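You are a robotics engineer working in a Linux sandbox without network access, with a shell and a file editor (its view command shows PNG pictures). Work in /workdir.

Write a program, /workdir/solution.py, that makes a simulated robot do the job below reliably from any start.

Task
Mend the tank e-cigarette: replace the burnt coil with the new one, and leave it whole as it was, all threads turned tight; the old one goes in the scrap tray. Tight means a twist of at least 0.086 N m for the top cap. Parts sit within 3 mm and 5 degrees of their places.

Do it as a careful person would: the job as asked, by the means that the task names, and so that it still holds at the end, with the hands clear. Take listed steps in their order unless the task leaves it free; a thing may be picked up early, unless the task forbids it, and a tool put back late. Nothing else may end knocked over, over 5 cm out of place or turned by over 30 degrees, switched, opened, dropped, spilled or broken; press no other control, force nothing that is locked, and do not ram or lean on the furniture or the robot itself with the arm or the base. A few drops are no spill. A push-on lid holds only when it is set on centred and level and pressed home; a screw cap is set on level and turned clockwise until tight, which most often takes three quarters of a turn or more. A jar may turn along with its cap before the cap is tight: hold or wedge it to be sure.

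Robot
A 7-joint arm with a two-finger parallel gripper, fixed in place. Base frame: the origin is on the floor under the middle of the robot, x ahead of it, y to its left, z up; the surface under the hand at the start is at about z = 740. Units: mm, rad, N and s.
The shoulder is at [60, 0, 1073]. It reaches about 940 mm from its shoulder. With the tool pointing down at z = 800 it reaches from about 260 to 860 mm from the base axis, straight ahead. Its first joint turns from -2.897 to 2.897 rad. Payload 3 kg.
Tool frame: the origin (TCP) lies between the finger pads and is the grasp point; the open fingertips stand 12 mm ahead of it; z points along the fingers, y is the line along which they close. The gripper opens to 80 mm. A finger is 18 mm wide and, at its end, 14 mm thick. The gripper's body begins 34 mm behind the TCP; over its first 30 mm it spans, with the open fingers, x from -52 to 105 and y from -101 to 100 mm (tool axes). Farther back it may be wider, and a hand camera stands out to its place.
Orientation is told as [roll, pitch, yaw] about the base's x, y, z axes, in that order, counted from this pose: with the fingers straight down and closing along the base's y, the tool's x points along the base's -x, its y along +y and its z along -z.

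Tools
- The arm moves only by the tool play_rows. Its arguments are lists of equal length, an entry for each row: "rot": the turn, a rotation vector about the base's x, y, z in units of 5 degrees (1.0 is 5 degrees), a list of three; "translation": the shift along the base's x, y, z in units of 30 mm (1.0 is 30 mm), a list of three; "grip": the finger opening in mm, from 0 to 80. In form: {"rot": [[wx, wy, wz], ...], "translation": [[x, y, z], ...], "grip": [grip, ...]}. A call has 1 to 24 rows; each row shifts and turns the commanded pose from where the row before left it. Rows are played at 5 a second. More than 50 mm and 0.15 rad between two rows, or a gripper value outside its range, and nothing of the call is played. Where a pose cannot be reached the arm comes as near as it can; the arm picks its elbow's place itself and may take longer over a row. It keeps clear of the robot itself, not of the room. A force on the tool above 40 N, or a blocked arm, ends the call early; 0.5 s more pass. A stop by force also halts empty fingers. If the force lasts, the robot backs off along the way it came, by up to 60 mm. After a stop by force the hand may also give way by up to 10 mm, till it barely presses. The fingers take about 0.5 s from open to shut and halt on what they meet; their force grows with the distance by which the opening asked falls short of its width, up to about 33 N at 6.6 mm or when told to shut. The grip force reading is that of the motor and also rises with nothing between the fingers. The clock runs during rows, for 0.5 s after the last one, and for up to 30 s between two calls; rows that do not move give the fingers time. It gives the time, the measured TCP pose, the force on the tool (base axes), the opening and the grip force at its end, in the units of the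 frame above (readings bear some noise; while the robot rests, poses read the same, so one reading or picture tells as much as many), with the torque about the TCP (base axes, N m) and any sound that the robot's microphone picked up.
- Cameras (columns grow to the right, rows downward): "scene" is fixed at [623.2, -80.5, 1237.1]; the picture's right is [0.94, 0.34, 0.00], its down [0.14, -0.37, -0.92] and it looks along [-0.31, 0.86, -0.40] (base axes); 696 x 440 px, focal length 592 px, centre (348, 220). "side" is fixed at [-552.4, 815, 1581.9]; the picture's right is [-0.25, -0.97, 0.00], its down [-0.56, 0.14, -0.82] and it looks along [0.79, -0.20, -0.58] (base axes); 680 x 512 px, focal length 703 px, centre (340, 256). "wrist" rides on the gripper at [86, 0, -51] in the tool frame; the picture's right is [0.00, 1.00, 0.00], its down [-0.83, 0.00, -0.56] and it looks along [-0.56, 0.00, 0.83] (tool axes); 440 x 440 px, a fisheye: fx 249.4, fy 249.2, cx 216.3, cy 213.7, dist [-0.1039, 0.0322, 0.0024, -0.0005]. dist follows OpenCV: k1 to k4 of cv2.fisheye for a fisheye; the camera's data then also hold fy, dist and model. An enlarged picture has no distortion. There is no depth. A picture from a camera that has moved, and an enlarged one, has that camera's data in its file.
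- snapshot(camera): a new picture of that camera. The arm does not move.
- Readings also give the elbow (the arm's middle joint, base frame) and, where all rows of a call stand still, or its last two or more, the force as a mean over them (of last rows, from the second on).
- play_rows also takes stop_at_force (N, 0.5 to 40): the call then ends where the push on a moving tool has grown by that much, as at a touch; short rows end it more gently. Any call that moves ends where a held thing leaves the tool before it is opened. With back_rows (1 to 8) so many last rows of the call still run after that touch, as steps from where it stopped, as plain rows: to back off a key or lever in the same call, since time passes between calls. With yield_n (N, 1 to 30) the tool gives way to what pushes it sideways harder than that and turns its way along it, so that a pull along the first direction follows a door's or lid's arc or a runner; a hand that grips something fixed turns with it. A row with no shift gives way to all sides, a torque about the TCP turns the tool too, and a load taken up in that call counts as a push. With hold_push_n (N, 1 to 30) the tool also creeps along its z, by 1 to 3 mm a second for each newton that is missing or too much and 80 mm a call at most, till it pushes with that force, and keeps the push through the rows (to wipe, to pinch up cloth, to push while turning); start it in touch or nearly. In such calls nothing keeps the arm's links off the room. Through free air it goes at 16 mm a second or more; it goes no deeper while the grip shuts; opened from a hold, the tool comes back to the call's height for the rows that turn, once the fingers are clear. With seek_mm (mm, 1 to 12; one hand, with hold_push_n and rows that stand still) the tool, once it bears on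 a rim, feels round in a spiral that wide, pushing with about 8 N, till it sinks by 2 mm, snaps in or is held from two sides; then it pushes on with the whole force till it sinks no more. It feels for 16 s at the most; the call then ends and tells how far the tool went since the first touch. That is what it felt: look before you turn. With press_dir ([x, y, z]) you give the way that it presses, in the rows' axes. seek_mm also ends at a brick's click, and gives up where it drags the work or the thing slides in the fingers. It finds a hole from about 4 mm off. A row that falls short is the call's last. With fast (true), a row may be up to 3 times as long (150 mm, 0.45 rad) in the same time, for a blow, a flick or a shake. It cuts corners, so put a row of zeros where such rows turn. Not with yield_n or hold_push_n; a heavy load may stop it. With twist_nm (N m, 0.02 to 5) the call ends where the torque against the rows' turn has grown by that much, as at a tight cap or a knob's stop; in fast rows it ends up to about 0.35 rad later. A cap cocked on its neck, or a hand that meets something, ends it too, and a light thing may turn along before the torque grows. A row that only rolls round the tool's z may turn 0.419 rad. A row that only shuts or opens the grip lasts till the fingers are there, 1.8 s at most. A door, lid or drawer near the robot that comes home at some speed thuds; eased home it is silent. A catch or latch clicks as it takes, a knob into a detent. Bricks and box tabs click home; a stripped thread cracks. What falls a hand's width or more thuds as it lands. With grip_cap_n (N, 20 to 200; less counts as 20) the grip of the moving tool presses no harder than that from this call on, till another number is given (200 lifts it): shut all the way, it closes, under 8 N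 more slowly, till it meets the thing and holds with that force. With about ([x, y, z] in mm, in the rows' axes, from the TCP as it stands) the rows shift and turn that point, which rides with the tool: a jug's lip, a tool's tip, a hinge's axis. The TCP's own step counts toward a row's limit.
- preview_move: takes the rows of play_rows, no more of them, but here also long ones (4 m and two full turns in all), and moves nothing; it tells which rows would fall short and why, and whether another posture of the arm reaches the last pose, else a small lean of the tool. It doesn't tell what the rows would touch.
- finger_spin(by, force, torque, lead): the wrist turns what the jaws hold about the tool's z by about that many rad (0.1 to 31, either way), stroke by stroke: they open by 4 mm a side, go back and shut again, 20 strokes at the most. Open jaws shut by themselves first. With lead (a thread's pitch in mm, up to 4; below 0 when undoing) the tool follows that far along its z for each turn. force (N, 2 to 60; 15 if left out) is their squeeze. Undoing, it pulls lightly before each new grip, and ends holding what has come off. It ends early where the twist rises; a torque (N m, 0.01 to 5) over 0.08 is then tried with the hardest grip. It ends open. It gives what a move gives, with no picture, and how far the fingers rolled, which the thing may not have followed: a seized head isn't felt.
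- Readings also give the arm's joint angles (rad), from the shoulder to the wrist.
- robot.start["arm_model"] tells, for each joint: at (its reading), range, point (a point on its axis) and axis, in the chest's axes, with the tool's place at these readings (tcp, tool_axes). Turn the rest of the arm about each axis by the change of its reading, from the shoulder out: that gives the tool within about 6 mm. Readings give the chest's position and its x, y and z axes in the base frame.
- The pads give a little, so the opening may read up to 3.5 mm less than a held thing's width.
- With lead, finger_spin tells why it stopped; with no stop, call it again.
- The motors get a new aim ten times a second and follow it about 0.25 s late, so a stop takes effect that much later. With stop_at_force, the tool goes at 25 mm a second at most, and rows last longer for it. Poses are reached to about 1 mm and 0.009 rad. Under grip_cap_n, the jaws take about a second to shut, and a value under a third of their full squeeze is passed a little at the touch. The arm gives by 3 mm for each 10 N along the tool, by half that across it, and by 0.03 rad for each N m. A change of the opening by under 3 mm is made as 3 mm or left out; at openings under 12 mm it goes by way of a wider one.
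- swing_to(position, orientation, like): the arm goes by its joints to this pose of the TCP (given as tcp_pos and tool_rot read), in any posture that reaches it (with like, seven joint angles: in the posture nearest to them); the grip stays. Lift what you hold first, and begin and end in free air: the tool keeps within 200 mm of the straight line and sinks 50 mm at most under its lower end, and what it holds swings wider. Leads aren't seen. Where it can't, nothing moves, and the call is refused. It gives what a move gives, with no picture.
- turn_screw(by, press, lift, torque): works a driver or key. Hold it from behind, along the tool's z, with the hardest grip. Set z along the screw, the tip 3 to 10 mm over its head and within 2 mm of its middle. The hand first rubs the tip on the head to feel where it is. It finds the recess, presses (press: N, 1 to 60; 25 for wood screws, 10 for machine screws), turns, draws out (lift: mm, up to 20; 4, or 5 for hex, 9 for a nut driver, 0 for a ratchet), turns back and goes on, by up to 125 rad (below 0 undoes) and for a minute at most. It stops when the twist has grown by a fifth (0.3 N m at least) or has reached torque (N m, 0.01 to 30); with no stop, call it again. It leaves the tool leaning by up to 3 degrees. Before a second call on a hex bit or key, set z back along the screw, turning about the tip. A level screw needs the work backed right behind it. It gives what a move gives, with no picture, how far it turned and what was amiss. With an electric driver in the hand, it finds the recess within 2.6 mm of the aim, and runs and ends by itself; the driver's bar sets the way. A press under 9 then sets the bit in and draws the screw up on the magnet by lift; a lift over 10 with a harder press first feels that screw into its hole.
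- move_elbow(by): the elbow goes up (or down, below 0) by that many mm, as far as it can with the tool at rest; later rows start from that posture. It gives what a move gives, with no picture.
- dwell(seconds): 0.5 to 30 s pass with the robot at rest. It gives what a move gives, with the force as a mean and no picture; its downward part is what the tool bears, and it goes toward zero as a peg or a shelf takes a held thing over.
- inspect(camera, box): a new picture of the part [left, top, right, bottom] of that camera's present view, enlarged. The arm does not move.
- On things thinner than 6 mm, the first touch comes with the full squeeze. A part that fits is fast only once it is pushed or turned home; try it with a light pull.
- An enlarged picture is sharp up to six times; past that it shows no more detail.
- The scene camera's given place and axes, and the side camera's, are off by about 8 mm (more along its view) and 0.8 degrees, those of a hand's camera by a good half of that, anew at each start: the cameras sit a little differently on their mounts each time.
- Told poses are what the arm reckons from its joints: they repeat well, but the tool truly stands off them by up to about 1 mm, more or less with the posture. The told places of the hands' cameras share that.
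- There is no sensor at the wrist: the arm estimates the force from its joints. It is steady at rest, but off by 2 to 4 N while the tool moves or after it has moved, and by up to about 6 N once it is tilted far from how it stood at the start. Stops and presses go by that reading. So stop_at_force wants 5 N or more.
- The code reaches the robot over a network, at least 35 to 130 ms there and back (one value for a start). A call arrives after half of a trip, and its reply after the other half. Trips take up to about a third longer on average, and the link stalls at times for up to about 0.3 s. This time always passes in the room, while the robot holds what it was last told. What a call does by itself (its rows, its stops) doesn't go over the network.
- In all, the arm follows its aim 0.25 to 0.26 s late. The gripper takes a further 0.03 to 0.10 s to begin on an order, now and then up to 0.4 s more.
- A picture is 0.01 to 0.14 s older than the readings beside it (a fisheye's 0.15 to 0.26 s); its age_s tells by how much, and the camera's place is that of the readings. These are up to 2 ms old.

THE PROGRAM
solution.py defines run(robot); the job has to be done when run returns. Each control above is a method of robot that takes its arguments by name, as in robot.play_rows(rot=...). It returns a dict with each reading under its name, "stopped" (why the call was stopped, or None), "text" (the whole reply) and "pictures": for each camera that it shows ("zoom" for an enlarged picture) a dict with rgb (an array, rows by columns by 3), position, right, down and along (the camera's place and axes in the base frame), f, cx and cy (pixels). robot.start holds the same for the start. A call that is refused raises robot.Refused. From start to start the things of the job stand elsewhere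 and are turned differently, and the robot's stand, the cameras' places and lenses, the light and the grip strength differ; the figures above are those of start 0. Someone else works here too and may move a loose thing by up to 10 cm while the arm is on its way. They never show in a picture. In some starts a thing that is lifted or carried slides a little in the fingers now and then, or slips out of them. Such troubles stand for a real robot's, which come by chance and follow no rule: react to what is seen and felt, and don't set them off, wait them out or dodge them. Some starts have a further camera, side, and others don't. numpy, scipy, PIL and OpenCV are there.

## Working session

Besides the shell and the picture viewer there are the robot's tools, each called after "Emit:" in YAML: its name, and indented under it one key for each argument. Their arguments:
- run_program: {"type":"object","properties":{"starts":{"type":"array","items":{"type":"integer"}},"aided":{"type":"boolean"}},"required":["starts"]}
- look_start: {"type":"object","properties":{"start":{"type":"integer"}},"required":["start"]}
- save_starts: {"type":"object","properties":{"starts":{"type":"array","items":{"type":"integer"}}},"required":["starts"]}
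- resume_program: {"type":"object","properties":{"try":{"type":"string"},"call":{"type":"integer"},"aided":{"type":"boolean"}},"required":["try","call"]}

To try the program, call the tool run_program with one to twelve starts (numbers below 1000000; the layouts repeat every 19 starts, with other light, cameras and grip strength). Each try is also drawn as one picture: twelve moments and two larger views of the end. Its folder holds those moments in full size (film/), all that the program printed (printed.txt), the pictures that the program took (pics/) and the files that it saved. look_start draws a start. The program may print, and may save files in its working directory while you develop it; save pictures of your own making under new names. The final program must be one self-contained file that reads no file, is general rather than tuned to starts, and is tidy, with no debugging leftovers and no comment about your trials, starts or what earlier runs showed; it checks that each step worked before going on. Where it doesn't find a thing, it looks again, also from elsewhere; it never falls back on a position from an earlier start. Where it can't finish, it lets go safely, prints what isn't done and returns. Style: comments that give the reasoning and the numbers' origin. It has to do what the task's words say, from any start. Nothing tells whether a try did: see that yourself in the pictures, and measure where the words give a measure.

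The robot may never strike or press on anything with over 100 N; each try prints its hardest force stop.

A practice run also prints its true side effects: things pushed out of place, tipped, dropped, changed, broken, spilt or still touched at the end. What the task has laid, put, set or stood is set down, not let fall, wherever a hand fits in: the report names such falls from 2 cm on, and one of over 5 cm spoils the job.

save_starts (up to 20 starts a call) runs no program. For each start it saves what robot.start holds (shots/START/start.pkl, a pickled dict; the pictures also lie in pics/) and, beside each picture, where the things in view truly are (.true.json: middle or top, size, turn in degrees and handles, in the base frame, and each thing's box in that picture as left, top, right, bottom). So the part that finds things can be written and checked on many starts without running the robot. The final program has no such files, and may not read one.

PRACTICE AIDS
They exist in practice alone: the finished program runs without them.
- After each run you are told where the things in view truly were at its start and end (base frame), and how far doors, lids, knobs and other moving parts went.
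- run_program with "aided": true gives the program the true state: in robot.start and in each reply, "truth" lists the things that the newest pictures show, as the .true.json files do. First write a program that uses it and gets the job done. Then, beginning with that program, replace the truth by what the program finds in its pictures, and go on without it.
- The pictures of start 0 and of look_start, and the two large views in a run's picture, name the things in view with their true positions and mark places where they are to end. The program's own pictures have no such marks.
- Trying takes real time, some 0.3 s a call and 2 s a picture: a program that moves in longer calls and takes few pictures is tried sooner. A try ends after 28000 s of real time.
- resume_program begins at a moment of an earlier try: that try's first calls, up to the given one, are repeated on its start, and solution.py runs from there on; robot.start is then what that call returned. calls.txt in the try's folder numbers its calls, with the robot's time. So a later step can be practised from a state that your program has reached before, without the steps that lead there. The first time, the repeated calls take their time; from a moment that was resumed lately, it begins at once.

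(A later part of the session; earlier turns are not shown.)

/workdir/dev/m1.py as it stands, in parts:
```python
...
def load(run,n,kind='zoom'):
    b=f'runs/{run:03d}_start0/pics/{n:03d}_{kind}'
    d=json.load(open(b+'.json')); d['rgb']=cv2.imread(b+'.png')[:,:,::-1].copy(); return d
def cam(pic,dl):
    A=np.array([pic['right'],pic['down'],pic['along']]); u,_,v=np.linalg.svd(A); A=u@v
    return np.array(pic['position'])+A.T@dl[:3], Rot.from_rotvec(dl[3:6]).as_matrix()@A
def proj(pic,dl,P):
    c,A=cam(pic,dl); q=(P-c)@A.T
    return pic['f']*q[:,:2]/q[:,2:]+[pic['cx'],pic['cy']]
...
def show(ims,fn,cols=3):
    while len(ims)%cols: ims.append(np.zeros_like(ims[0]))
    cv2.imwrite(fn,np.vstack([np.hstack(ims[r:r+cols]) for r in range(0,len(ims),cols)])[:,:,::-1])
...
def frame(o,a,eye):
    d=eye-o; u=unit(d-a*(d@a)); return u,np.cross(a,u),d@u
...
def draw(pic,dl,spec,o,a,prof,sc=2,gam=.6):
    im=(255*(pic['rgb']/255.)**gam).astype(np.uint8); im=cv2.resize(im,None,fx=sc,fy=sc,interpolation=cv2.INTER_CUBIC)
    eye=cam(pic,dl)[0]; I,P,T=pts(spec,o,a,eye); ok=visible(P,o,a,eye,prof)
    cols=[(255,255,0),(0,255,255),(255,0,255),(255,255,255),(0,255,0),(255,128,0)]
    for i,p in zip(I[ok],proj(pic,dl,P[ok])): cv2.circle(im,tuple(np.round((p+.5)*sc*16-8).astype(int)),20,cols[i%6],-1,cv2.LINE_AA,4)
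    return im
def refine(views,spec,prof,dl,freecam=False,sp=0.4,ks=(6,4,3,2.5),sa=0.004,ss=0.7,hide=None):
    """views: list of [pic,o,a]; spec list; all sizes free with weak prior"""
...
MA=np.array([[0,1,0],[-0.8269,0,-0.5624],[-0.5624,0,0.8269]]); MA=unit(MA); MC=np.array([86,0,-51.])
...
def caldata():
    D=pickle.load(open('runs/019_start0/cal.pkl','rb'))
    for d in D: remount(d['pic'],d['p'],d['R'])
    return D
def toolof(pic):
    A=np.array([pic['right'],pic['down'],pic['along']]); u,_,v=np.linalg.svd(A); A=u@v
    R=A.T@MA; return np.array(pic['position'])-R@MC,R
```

View /workdir/dev/a.png

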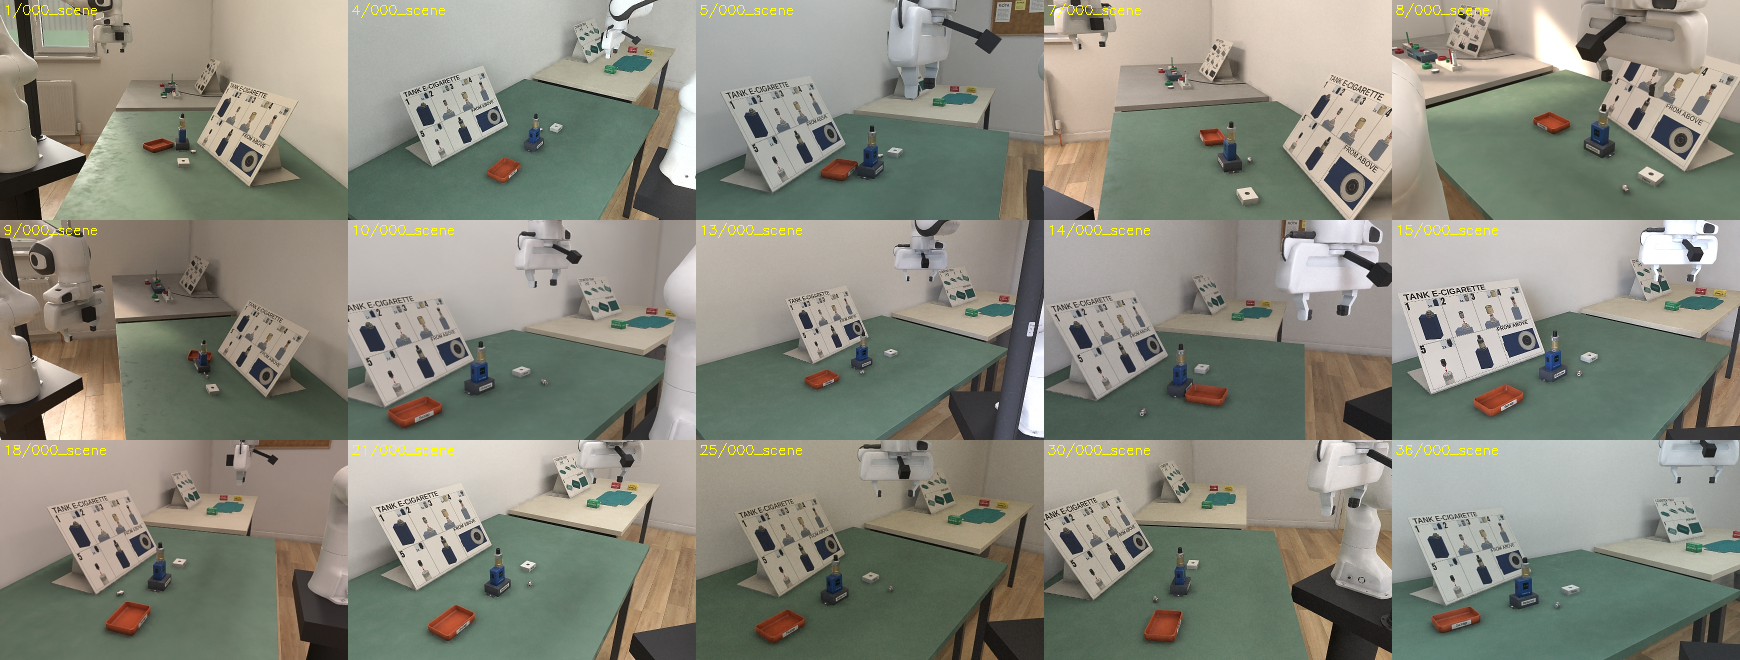

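View /workdir/dev/b.png

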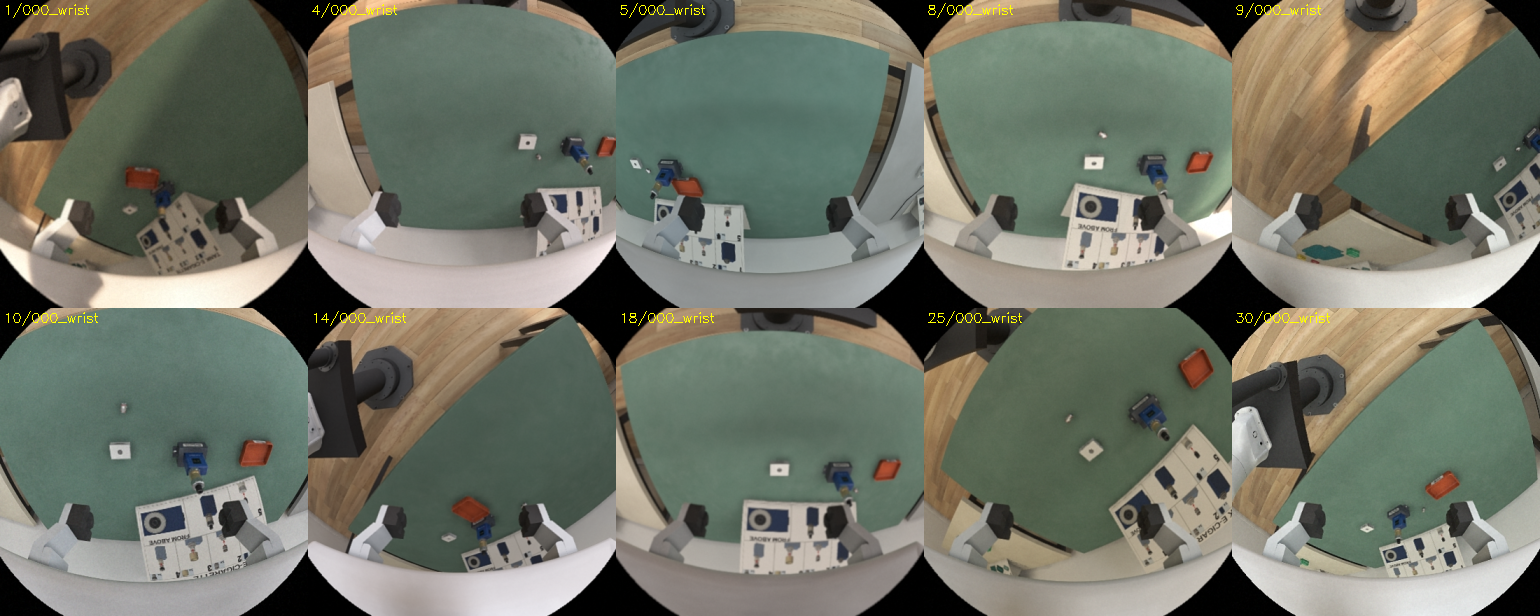

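```bash
mkdir -p /workdir/src; cd /workdir; cat > src/a_vision.py <<'EOF'
from functools import cached_property

import cv2
import numpy as np
from scipy.spatial.transform import Rotation

UP = np.array([0.0, 0.0, 1.0])
TABLE = 740.0  # the task's height of the work surface


def unit(v):
    return v / np.maximum(np.linalg.norm(v, axis=-1, keepdims=True), 1e-9)


def turn(rotvec):
    return Rotation.from_rotvec(rotvec).as_matrix()


def ramp(x, zero, one):
    """A soft threshold: 0 at `zero`, 1 at `one` and beyond."""
    return np.clip((x - zero) / (one - zero), 0, 1)


def sample(image, px):
    """The image's values at a 2-D array of pixel positions; 0 outside it."""
    px = np.clip(px, -9, 9999).astype(np.float32)
    return cv2.remap(image, px[..., 0], px[..., 1], cv2.INTER_LINEAR)


class View:
    """A picture with its camera's pose; the rows of `axes` are right, down and along."""

    def __init__(self, pic, eye, axes, gain=1.0):
        self.pic, self.eye, self.axes = pic, eye, axes
        self.rgb = (pic["rgb"] * gain).astype(np.float32)
        self.focal = np.array([pic["f"], pic.get("fy", pic["f"])])
        self.centre = np.array([pic["cx"], pic["cy"]])
        self.dist = pic["dist"] if pic.get("model") == "fisheye" else None

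    def project(self, points):
        q = (points - self.eye) @ self.axes.T
        if self.dist is None:
            flat = q[..., :2] / np.maximum(q[..., 2:], 1e-6)
        else:
            angle = np.arctan2(np.linalg.norm(q[..., :2], axis=-1, keepdims=True), q[..., 2:])
            flat = unit(q[..., :2]) * angle * np.polyval([*self.dist[::-1], 1], angle ** 2)
        return flat * self.focal + self.centre

    def on_level(self, px, z):
        """The points at height z that these pixels show; nan where a ray doesn't fall."""
        flat = (np.asarray(px, float).reshape(-1, 2) - self.centre) / self.focal
        if self.dist is None:
            rays = np.c_[flat, np.ones(len(flat))]
        else:
            bent = angle = np.linalg.norm(flat, axis=1, keepdims=True)
            for _ in range(8):
                angle = bent / np.polyval([*self.dist[::-1], 1], angle ** 2)
            rays = np.c_[unit(flat) * np.sin(angle), np.cos(angle)]
        rays = unit(rays @ self.axes)
        return self.eye + rays * (z - self.eye[2]) / np.where(rays[:, 2:] < -0.1, rays[:, 2:], np.nan)

    def scale(self, point):
        """Pixels per mm at a point."""
        return self.focal[0] / ((point - self.eye) @ self.axes[2])

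    def shows(self, px):
        return ((px > 4) & (px < np.array(self.rgb.shape[1::-1]) - 5)).all(-1)

    @cached_property
    def colours(self):
        """How well each pixel fits each colour, 0 to 1.

        Log ratios of the channels don't change with shade. Once the white balance has set the
        table to TABLE_RGB they read, as (red/green, blue/green): table (-0.3, -0.25), O-rings
        (1.1, 0), tray (0.85, -0.6), glass (0, -0.5), battery (-0.6, 0.45), steel (0, -0.1).
        """
        r, g, b = np.log(cv2.GaussianBlur(self.rgb, (0, 0), 0.8) + 6).transpose(2, 0, 1)
        warm, cool, light = r - g, b - g, np.exp((r + g + b) / 3) - 6
        return {
            "green": ramp(warm, -0.10, -0.18) * ramp(cool, 0.0, -0.08) * ramp(cool, -0.52, -0.42),
            "blue": ramp(cool, 0.10, 0.25) * ramp(warm, -0.15, -0.30),
            "orange": ramp(warm, 0.45, 0.60) * ramp(cool, -0.20, -0.32),
            "red": ramp(warm, 0.25, 0.50) * ramp(cool + 0.25 * warm, -0.20, -0.05),
            "amber": ramp(cool, -0.30, -0.42) * ramp(warm, -0.22, -0.10) * ramp(warm, 0.50, 0.35),
            "dark": ramp(light, 60, 40) * ramp(warm, -0.25, -0.15) * ramp(warm, 0.9, 0.7),
            "pale": ramp(light, 45, 65) * ramp(warm, 0.35, 0.2),
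        }

    @cached_property
    def slopes(self):
        smooth = cv2.GaussianBlur(self.rgb, (0, 0), 1.1)
        return cv2.Sobel(smooth, -1, 1, 0) / 8, cv2.Sobel(smooth, -1, 0, 1) / 8

    @cached_property
    def grain(self):
        """The slope that noise alone gives: most of a picture is plain surface."""
        return 0.2 + float(np.percentile(np.linalg.norm(np.dstack(self.slopes), axis=2), 30))

    @cached_property
    def crests(self):
        """Thin edges as vectors of twice their normal's angle, so that polarity doesn't count."""
        gx, gy = self.slopes
        double = np.dstack([(gx * gx - gy * gy).sum(2), 2 * (gx * gy).sum(2)])
        strength = np.sqrt(np.linalg.norm(double, axis=2))
        angle = np.arctan2(double[..., 1], double[..., 0]) / 2
        normal = np.dstack([np.cos(angle), np.sin(angle)])
        px = np.dstack(np.meshgrid(np.arange(gx.shape[1]), np.arange(gx.shape[0])))
        near, far = ([sample(strength, px + side * step * normal) for side in (-1, 1)] for step in (1, 3))
        # Shading slopes as well, but evenly; an edge stands out from the slope 3 px beside it.
        rise = np.maximum(strength - np.minimum(*far), 0) * (strength >= np.maximum(*near))
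        return unit(double) * (rise ** 2 / (rise ** 2 + (1.5 * self.grain) ** 2))[..., None]

    def normals(self, points, tangents):
        """Where points of a contour lie in the picture, and the contour's normals there."""
        px = self.project(points)
        along = unit(self.project(points + 0.1 * tangents) - px)
        return px, np.c_[along[:, 1], -along[:, 0]]

    def edges(self, px, normals, reach):
        """The best edge within `reach` pixels along each normal: its distance and its weight."""
        steps = np.linspace(-reach, reach, 2 * int(3 * reach) + 1)
        gx, gy = (sample(s, px[:, None] + steps[:, None] * normals[:, None]) for s in self.slopes)
        across = np.linalg.norm(gx * normals[:, None, :1] + gy * normals[:, None, 1:], axis=2)
        clean = (across ** 2 / ((gx * gx + gy * gy).sum(2) + 2 * self.grain ** 2)) ** 2
        peak = np.zeros(across.shape, bool)
        peak[:, 1:-1] = (across[:, 1:-1] >= across[:, :-2]) & (across[:, 1:-1] > across[:, 2:])
        best = (peak * np.sqrt(across) * clean * np.exp(-(steps / reach) ** 2)).argmax(1)
        return steps[best], (peak * clean)[np.arange(len(px)), best]


class Shape:
    """A turned part, in mm, with z along its axis from its lower end.

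    outline: (z, r) of its outside; rims: (r, z) of circles that show as edges;
    walls: (r, from z, to z) of cylinders; marks: (colour, r, z) of coloured circles.
    """

    def __init__(self, name, outline, rims, walls, marks):
        self.name, self.outline = name, np.array(outline, float)
        self.rims, self.walls, self.marks = rims, walls, marks
        self.length, self.radius = self.outline.max(0)

    def hides(self, pose, points):
        """Which of these points lie inside the part."""
        local = points - pose.foot
        z = local @ pose.axis
        r = np.linalg.norm(local - z[..., None] * pose.axis, axis=-1)
        return r < np.interp(z, *self.outline.T, left=0, right=0) - 0.3

    def drawing(self, pose, view, screens=()):
        """What the view should show: contour points with tangents, and marks by colour."""
        to_eye = view.eye - pose.foot
        front = unit(to_eye - pose.axis * (to_eye @ pose.axis))
        side = np.cross(pose.axis, front)

        def surface(r, z, angle):
            out = np.cos(angle)[:, None] * front + np.sin(angle)[:, None] * side
            return pose.foot + np.reshape(z, (-1, 1)) * pose.axis + r * out, np.cross(pose.axis, out)

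        def circle(r, z):
            return surface(r, z, np.linspace(-np.pi, np.pi, int(5 * r) + 12, endpoint=False))

        def seen(points):
            sight = points[:, None] + unit(view.eye - points)[:, None] * np.arange(0.6, 50, 0.8)[:, None]
            hidden = self.hides(pose, sight)
            for screen in screens:
                hidden |= screen(sight)
            return ~hidden.any(1)

        lines = [circle(r, z) for r, z in self.rims]
        for r, low, high in self.walls:
            z = np.arange(low, high, 0.8)
            grazing = np.full(len(z), np.arccos(min(1.0, r / max(to_eye @ front, 1e-6))))
            lines += [(surface(r, z, s * grazing)[0], np.tile(pose.axis, (len(z), 1))) for s in (-1, 1)]
        points, tangents = (np.concatenate(each) for each in zip(*lines))
        keep = seen(points)
        marks = [(colour, circle(r, z)[0]) for colour, r, z in self.marks]
        # A mark seen at a grazing angle takes on the background's colour.
        marks = [(colour, p[seen(p) & seen(p + 0.15 * (pose.foot + ((p - pose.foot) @ pose.axis)[:, None] * pose.axis - p) / self.radius)]) for colour, p in marks]
        return points[keep], tangents[keep], [(colour, p) for colour, p in marks if len(p) > 2]


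class Pose:
    """Where a turned part is: the middle of its lower end, and its axis toward the upper end."""

    def __init__(self, foot, axis=UP):
        self.foot, self.axis = np.array(foot, float), unit(np.array(axis, float))

    def at(self, z):
        return self.foot + z * self.axis

    def moved(self, R, p):
        return Pose(R @ self.foot + p, R @ self.axis)


def colour_score(view, marks, shifts):
    fits = [sample(view.colours[colour], view.project(p + shifts[:, None])).mean(1) for colour, p in marks]
    return np.mean(fits, axis=0) if fits else np.zeros(len(shifts))


def search(view, shape, guesses, plane, reach, screens=()):
    """Slide each guess about in a plane (two unit vectors); the poses that fit best come first.

    The parts have many parallel rims 1 to 3 mm apart, so following the nearest edges from a
    rough guess would often settle one rim off.
    """
    step = max(0.5, reach / 16)
    blur = max(1.0, 0.6 * step * view.scale(guesses[0].foot))
    field = cv2.GaussianBlur(view.crests.astype(np.float32), (0, 0), blur) * np.float32(2.5 * blur)
    grid = np.arange(-reach, reach + step / 2, step)
    shifts = np.dstack(np.meshgrid(grid, grid)).reshape(-1, 2) @ np.array(plane)
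    found = []
    for guess in guesses:
        points, tangents, marks = shape.drawing(guess, view, screens)
        if len(points) < 30:
            continue
        nx, ny = view.normals(points, tangents)[1].T
        agree = (sample(field, view.project(points + shifts[:, None])) * np.c_[nx * nx - ny * ny, 2 * nx * ny]).sum(2)
        score = np.clip(agree, -0.3, 1).mean(1) + 0.3 * colour_score(view, marks, shifts)
        found.append((score.max(), Pose(guess.foot + shifts[score.argmax()], guess.axis)))
    return [pose for _, pose in sorted(found, key=lambda each: -each[0])]


def settle_on_edges(view, shape, pose, frame, slack, screens=()):
    """Fit a pose to the nearest edges. Returns it with the share of contour and colour found.

    slack: how far it may be expected to shift (mm) and turn (rad) along the columns of frame.
    """
    total = np.zeros(6)
    scale = view.scale(pose.foot)
    for reach in (0.8, 0.6, 0.45, 0.35, 0.3):
        points, tangents, marks = shape.drawing(pose, view, screens)
        px, normals = view.normals(points, tangents)
        reach = max(2.0, reach * scale)
        gap, weight = view.edges(px, normals, reach)
        weight = weight * view.shows(px)
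        middle = pose.at(shape.length / 2)
        moves = [np.broadcast_to(e, points.shape) for e in frame.T] + [np.cross(e, points - middle) for e in frame.T]
        J = np.array([((view.project(points + 1e-3 * m) - px) * normals).sum(1) / 1e-3 for m in moves]).T
        step = np.zeros(6)
        for _ in range(4):
            # Neighbouring points err together, so each counts as if it were good to 3 px only.
            w = weight / (1 + ((gap - J @ step) / (0.3 * reach)) ** 2) / 3 ** 2
            prior = 1 / np.square(slack)
            step = np.linalg.solve(J.T @ (w[:, None] * J) + np.diag(prior), J.T @ (w * gap) - prior * total)
        total += step
        R = turn(frame @ step[3:])
        pose = pose.moved(R, middle - R @ middle + frame @ step[:3])
    hit = (weight > 0.3) & (np.abs(gap - J @ step) < max(1.0, 0.13 * scale))
    return pose, hit.mean() if len(hit) else 0.0, colour_score(view, marks, np.zeros((1, 3)))[0]
EOF
cat > dev/m7.py <<'EOF'
import sys; sys.path[:0]=['dev','src']
from m1 import *
import a_vision as v
X=np.load('dev/x2.npy'); dl=X[:6].copy(); dl[:3]+=MA@[.8,0,1.6]; np.save('dev/dl.npy',dl); print(dl)
def view(pic): return v.View(pic,*cam(pic,dl))
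def shape(spec,prof,marks): return v.Shape('x',prof,[s[1:] for s in spec if s[0]=='r'],[s[1:] for s in spec if s[0]=='w'],marks)
def place(pic,S,guesses,reach=5,plane=np.eye(3)[:2],slack=(3,3,1.5,.02,.02,.05)):
    w=view(pic); p=v.search(w,S,guesses,plane,reach)[0]
    p,s,c=v.settle_on_edges(w,S,p,np.eye(3),np.array(slack)); print(p.foot,p.axis,'support %.2f colour %.2f'%(s,c)); return [pic,p.foot,p.axis]
def lying(c,yaw,dz=-.052,L=21):
    a=unit(np.array([np.cos(yaw),np.sin(yaw),dz])); return v.Pose(np.array(c)-L/2*a,a)
def crop(im,pic,P,h=300):
    u=(proj(pic,dl,P[None])[0]*2).astype(int); u=np.clip(u,h,880-h); return im[u[1]-h:u[1]+h,u[0]-h:u[0]+h]
if __name__=='__main__':
    D=caldata()
    spec=[('r',2.4,21),('r',5.3,21),('r',6.3,20),('r',6.4,18.6),('r',6.4,17.3),('r',7,8.3),('r',7,6.5),('r',6.3,3.7),('r',6.3,2.4),('r',6.2,.8),('w',6.4,9,17),('w',6.2,1,6)]
    prof=[(0,5.4),(.8,6.2),(6.49,6.2),(6.5,7),(8.3,7),(8.31,6.3),(20,6.3),(21,5.3)]
    S=shape(spec,prof,[('red',6.4,18),('red',6.3,3)])
    pics=[load(3,10),load(3,13),load(13,111),load(13,114)]+[d['pic'] for d in D[13:16]]
    V=[place(p,S,[lying([555,520.5,747],np.radians(y)) for y in range(-108,-95,3)]) for p in pics]
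    d,poses,sp=refine(V,spec,prof,dl,False,sp=1,sa=0.02,ks=(5,4,3,2.5,2),ss=.7)
    show([crop(draw(V[i][0],d,sp,*poses[i],prof),V[i][0],poses[i][0]+10*poses[i][1]) for i in (0,1,2)],'dev/a.png',3)
EOF
python dev/m7.py
```

```text
[-0.97 -3.42  2.66  0.01  0.01  0.  ]
[557.15 529.85 746.07] [-0.22 -0.97 -0.06] support 0.52 colour 0.76
[555.79 529.86 747.45] [-0.22 -0.97 -0.06] support 0.44 colour 0.83
[556.53 530.34 744.72] [-0.22 -0.97 -0.05] support 0.53 colour 0.75
[556.9  529.54 745.7 ] [-0.22 -0.98 -0.05] support 0.49 colour 0.64
[556.62 529.95 748.68] [-0.21 -0.97 -0.06] support 0.46 colour 0.76
[558.4  528.67 747.52] [-0.26 -0.96 -0.06] support 0.44 colour 0.77
[555.94 529.57 747.69] [-0.19 -0.98 -0.05] support 0.40 colour 0.70
r [ 2.4 21. ] n 0 good nan
r [ 4.98 20.5 ] n 132 good 0.86
r [ 6.41 19.75] n 379 good 0.77
r [ 6.4  18.84] n 317 good 0.77
r [ 6.48 17.62] n 311 good 0.76
r [7.07 8.61] n 331 good 0.57
r [7.1 6.6] n 311 good 0.55
r [5.91 3.56] n 255 good 0.84
r [5.99 2.36] n 273 good 0.81
r [5.92 0.72] n 279 good 0.76
w [ 6.48  9.   17.  ] n 168 good 0.58
w [5.89 1.   6.  ] n 122 good 0.41
cam [-0.97 -3.42  2.66] [0.31 0.4  0.02]
[[-0.06  0.04  0.21 -0.05  0.02 -0.07]
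 [ 1.2   0.17 -1.27 -0.18  0.04  0.09]
 [-0.1  -0.9   0.95  0.44 -0.1  -0.09]
 [ 0.15  0.28  0.17  0.69 -0.14 -0.22]
 [-0.   -0.23  0.82 -0.42  0.12 -0.48]
 [-0.56  0.45 -0.8   1.26 -0.42  1.18]
 [ 0.43  0.01  0.33  0.44 -0.01 -1.58]]
numpy/_core/fromnumeric.py:3860: RuntimeWarning: Mean of empty slice.
  return _methods._mean(a, axis=axis, dtype=dtype,
numpy/_core/_methods.py:144: RuntimeWarning: invalid value encountered in scalar divide
  ret = ret.dtype.type(ret / rcount)
```

View /workdir/dev/a.png

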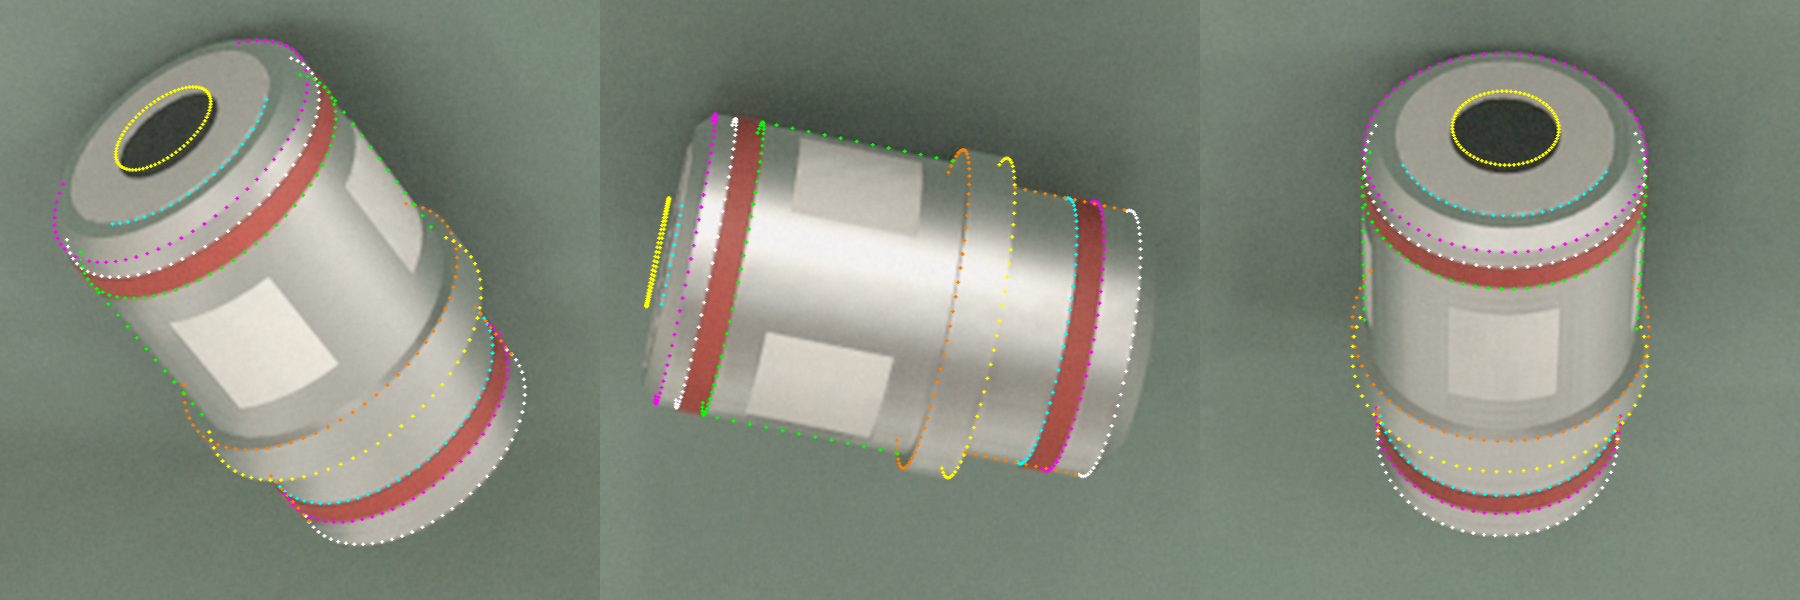

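```bash
cd /workdir; cat > dev/m8.py <<'EOF'
from m7 import *
import warnings; warnings.simplefilter('ignore')
D=caldata(); ims=[]
spec=[('r',2.45,20.55),('r',5.,20.5),('r',5.7,20.5),('r',6.45,19.7),('r',6.45,18.83),('r',6.45,17.62),('r',7.07,8.6),('r',7.07,6.6),('r',5.95,3.56),('r',5.95,2.36),('r',5.9,.75),('w',6.45,9,17),('w',5.9,1,6)]
prof=[(0,5.2),(.75,5.9),(6.59,5.9),(6.6,7),(8.6,7),(8.61,6.45),(19.7,6.45),(20.45,5.7)]
S=shape(spec,prof,[('red',6.45,18.2),('red',5.95,3)])
pics=[load(3,10),load(3,13),load(13,111),load(13,114)]+[d['pic'] for d in D[13:16]]
V=[place(p,S,[lying([555,520.5,747],np.radians(y)) for y in range(-108,-95,3)]) for p in pics]
d,poses,sp=refine(V,spec,prof,dl,False,sp=.5,sa=0.01,ks=(3,2.5,2),ss=.3)
print('cap')
spec=[('r',5.37,49.9),('r',6.35,48.9),('r',6.86,37.15),('r',6.84,34.2),('r',11.73,34.2),('r',12.72,33.2),('r',12.77,20.5),('w',6.33,38,48),('w',13,21,31),('w',8.8,2,19),('r',8.9,0.3)]
prof=[(0,8.8),(20.5,8.8),(20.51,12.8),(33.2,12.8),(34.2,11.7),(34.21,6.8),(37.15,6.8),(37.16,6.3),(48.9,6.3),(49.9,5.3)]
S=shape(spec,prof,[('dark',6.33,42)])
V=[]
for run,n in ((5,40),(5,47),(5,50)):
    pic=load(run,n); p,R=toolof(pic); V.append(place(pic,S,[v.Pose(p+R@[0,0,34],-R[:,2])],5,R[:,[0,2]].T))
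V+=[place(d['pic'],S,[v.Pose([424.2,565.7,837.3])]) for d in D[5:13:3]]
d,poses,sp=refine(V,spec,prof,dl,False,sp=.5,sa=0.01,ks=(8,5,3,2.5),ss=.5)
for vv,(o,a) in zip(V[:3],poses):
    p,R=toolof(vv[0]); print((o+28*a-p)@R,a@R,o)
ims.append(draw(V[0][0],d,sp,*poses[0],prof)[:,200:800])
print('base')
spec=[('r',12.8,0),('r',12.9,6.7),('r',12.3,7.6),('r',10.5,7.7),('r',10.4,8.7),('r',9.3,9.6),('r',7.3,15),('r',6.3,15),('w',12.9,1,6)]
prof=[(0,12.8),(6.7,12.8),(7.6,12.3),(7.61,10.3),(8.8,10.3),(9.6,9.3),(9.61,7.3),(14.9,7.3)]
S=shape(spec,prof,[('red',10.45,8.2)])
V=[place(p,S,[v.Pose([424,566.8,825.5])]) for p in (load(9,103),load(6,84),load(6,88))]
ims+=[draw(vv[0],dl,spec,vv[1],vv[2],prof)[:,140:740] for vv in V[:2]]
show(ims,'dev/a.png',3)
EOF
cd dev && cd .. && python dev/m8.py
```

```text
[-0.97 -3.42  2.66  0.01  0.01  0.  ]
[556.96 529.78 746.42] [-0.22 -0.97 -0.06] support 0.85 colour 0.81
[556.95 530.08 746.17] [-0.21 -0.98 -0.06] support 0.75 colour 0.97
[556.44 529.44 745.7 ] [-0.22 -0.97 -0.06] support 0.86 colour 0.82
[557.02 529.71 745.95] [-0.22 -0.97 -0.06] support 0.78 colour 0.74
[556.8  530.1  748.67] [-0.22 -0.97 -0.06] support 0.78 colour 0.82
[557.85 528.79 747.43] [-0.22 -0.97 -0.06] support 0.57 colour 0.78
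[556.31 529.49 747.79] [-0.22 -0.97 -0.05] support 0.71 colour 0.80
r [ 2.46 20.53] n 432 good 0.80
r [ 4.97 20.51] n 432 good 0.78
r [ 5.7  20.45] n 465 good 0.56
r [ 6.41 19.75] n 381 good 0.74
r [ 6.42 18.84] n 307 good 0.79
r [ 6.49 17.62] n 301 good 0.77
r [7.07 8.61] n 323 good 0.58
r [7.09 6.6 ] n 311 good 0.55
r [5.91 3.55] n 275 good 0.77
r [5.99 2.36] n 291 good 0.78
r [5.92 0.72] n 303 good 0.68
w [ 6.48  9.   17.  ] n 166 good 0.49
w [5.88 1.   6.  ] n 126 good 0.47
cam [-0.97 -3.42  2.66] [0.31 0.4  0.02]
[[ 0.03 -0.02 -0.01 -0.05  0.02 -0.1 ]
 [ 0.07 -0.06 -0.06 -0.3   0.09 -0.42]
 [-0.01  0.05 -0.06 -0.05  0.01  0.04]
 [ 0.03  0.05 -0.05 -0.03  0.01 -0.06]
 [-0.03 -0.06  0.17  0.09 -0.02 -0.05]
 [-0.18  0.07 -0.2  -0.1   0.02 -0.01]
 [ 0.05  0.07  0.2   0.25 -0.05 -0.08]]
cap
[423.17 567.65 881.42] [0. 0. 1.] support 0.61 colour 0.84
[322.85 467.82 739.87] [0. 0. 1.] support 0.63 colour 0.87
[323.07 467.95 739.78] [ 0. -0.  1.] support 0.63 colour 0.83
[423.01 566.61 836.72] [ 0. -0.  1.] support 0.75 colour 0.72
[424.06 564.99 836.96] [ 0. -0.  1.] support 0.74 colour 0.86
[424.19 566.21 837.45] [ 0. -0.  1.] support 0.80 colour 0.74
r [ 5.36 49.93] n 279 good 0.65
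r [ 6.35 48.9 ] n 294 good 0.54
r [ 6.86 37.19] n 282 good 0.84
r [ 6.84 34.23] n 258 good 0.82
r [11.7 34.2] n 354 good 0.88
r [12.71 33.2 ] n 328 good 0.75
r [12.7  20.48] n 222 good 0.69
w [ 6.32 38.   48.  ] n 144 good 0.85
w [12.97 21.   31.  ] n 144 good 0.45
w [ 9.18  2.   19.  ] n 80 good 0.79
r [9.18 0.53] n 258 good 0.78
cam [-0.97 -3.42  2.66] [0.31 0.4  0.02]
[[ 0.23  0.03  0.01  0.01 -0.33  0.  ]
 [ 0.18  0.05  0.01  0.03 -0.27  0.  ]
 [-0.02 -0.08  0.04 -0.21 -0.04  0.  ]
 [ 0.03 -0.06  0.08 -0.13 -0.14  0.  ]
 [ 0.11  0.06 -0.04  0.02 -0.11 -0.  ]
 [-0.02 -0.02  0.22 -0.23  0.21  0.  ]]
[ 0.86 -0.05  8.57] [ 0.  0. -1.] [423.4  567.68 881.43]
[ 0.84 -0.06  8.57] [ 0.  0. -1.] [323.03 467.87 739.88]
[0.73 0.04 8.62] [ 0.  0. -1.] [323.05 467.87 739.82]
base
[423.42 566.25 824.91] [0.01 0.   1.  ] support 0.47 colour 0.54
[424.44 566.33 825.06] [0.01 0.01 1.  ] support 0.42 colour 0.58
[423.94 566.91 825.33] [0.01 0.01 1.  ] support 0.27 colour 0.62
```

View /workdir/dev/a.png

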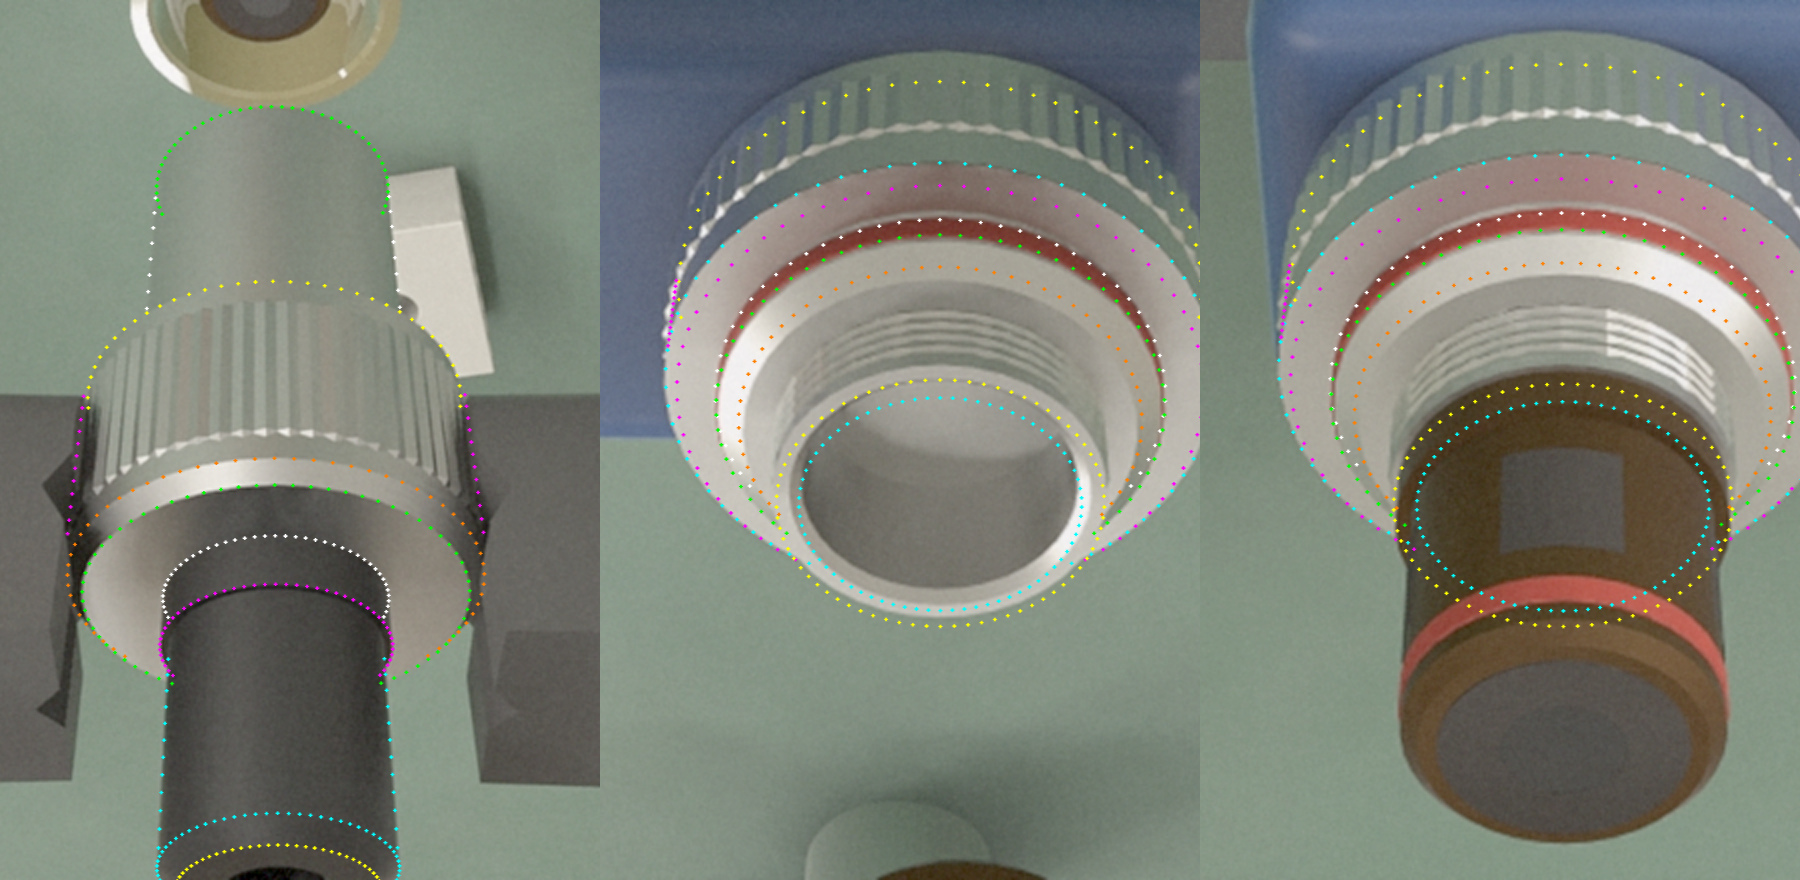

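```bash
cd /workdir; cat > dev/m9.py <<'EOF'
from m7 import *
import warnings; warnings.simplefilter('ignore')
ims=[]
print('base')
spec=[('r',12.8,0),('r',13.0,6.5),('r',12.7,8.3),('r',10.3,9.3),('r',10.2,10.2),('r',8.9,11.5),('r',7.2,15.8),('r',6.1,15.1),('w',13,1,6)]
prof=[(0,12.8),(8.3,12.7),(8.31,10.2),(10.2,10.2),(11.5,8.9),(11.51,7.2),(15,7.2)]
S=shape(spec,prof,[('red',10.3,9.7)])
V=[place(p,S,[v.Pose([424,566.8,825.3])],slack=(3,3,.3,.003,.003,.05)) for p in (load(9,103),load(6,84),load(6,88),load(13,132),load(14,137),load(5,56))]
for vv in V: vv[2]=np.array([0,0,1.])
d,poses,sp=refine(V,spec,prof,dl,False,sp=.3,sa=0.003,ks=(6,5,3,2.5),ss=.7)
ims+=[draw(V[i][0],d,sp,*poses[i],prof)[:,140:740] for i in (0,4)]
print('glass')
spec=[('r',12.5,0),('r',12.5,24),('r',10.8,24),('w',12.5,1,23)]
prof=[(0,12.5),(23.9,12.5)]
S=shape(spec,prof,[('amber',12.5,12)])
p,R=toolof(load(6,78))
V=[place(load(5,56),S,[v.Pose([424,566.8,833.5])],slack=(3,3,.3,.003,.003,.05)),place(load(6,78),S,[v.Pose([*p[:2],739.8])],slack=(3,3,.3,.003,.003,.05))]
d,poses,sp=refine(V,spec,prof,dl,False,sp=.3,sa=0.003,ks=(6,5,3,2.5),ss=.7)
ims+=[draw(V[i][0],d,sp,*poses[i],prof)[:,140:740] for i in (1,)]
show(ims,'dev/a.png',3)
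EOF
python dev/m9.py
```

```text
[-0.97 -3.42  2.66  0.01  0.01  0.  ]
base
[424.68 567.55 825.38] [0. 0. 1.] support 0.58 colour 0.53
[423.37 565.25 825.2 ] [0. 0. 1.] support 0.48 colour 0.59
[422.59 565.52 825.02] [-0. -0.  1.] support 0.41 colour 0.59
[424.41 569.06 825.33] [-0.  0.  1.] support 0.34 colour 0.34
[423.49 568.87 825.31] [-0.  0.  1.] support 0.40 colour 0.43
[424.15 566.06 825.41] [ 0. -0.  1.] support 0.44 colour 0.00
r [12.82 -0.19] n 213 good 0.74
r [12.78  6.11] n 250 good 0.64
r [12.69  8.48] n 392 good 0.61
r [10.31  9.28] n 314 good 0.65
r [10.14 10.69] n 378 good 0.55
r [ 8.9  11.96] n 362 good 0.63
r [ 7.33 15.88] n 432 good 0.45
r [ 6.27 15.12] n 432 good 0.23
w [12.99  1.    6.  ] n 144 good 0.61
cam [-0.97 -3.42  2.66] [0.31 0.4  0.02]
[[-0.18 -0.2  -0.43 -0.17  0.13  0.  ]
 [ 0.19  0.19 -0.53  0.05 -0.02  0.  ]
 [ 0.44  0.46 -0.55  0.07 -0.14 -0.  ]
 [-0.02 -0.31  0.51 -0.14  0.05 -0.  ]
 [ 0.11 -0.34  0.68 -0.18  0.02 -0.  ]
 [-0.16  0.19  0.44 -0.11 -0.04  0.  ]]
glass
[424.06 566.27 833.84] [-0.  0.  1.] support 0.64 colour 0.40
[393.4  416.34 739.35] [-0. -0.  1.] support 0.80 colour 0.31
r [12.6   0.21] n 78 good 0.74
r [12.53 24.  ] n 144 good 0.91
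r [11.01 24.01] n 144 good 0.82
w [12.49  1.   23.  ] n 48 good 0.96
cam [-0.97 -3.42  2.66] [0.31 0.4  0.02]
[[-0.14  0.22  0.3   0.01  0.04 -0.  ]
 [ 0.28  0.29 -0.26 -0.07  0.06 -0.  ]]
```

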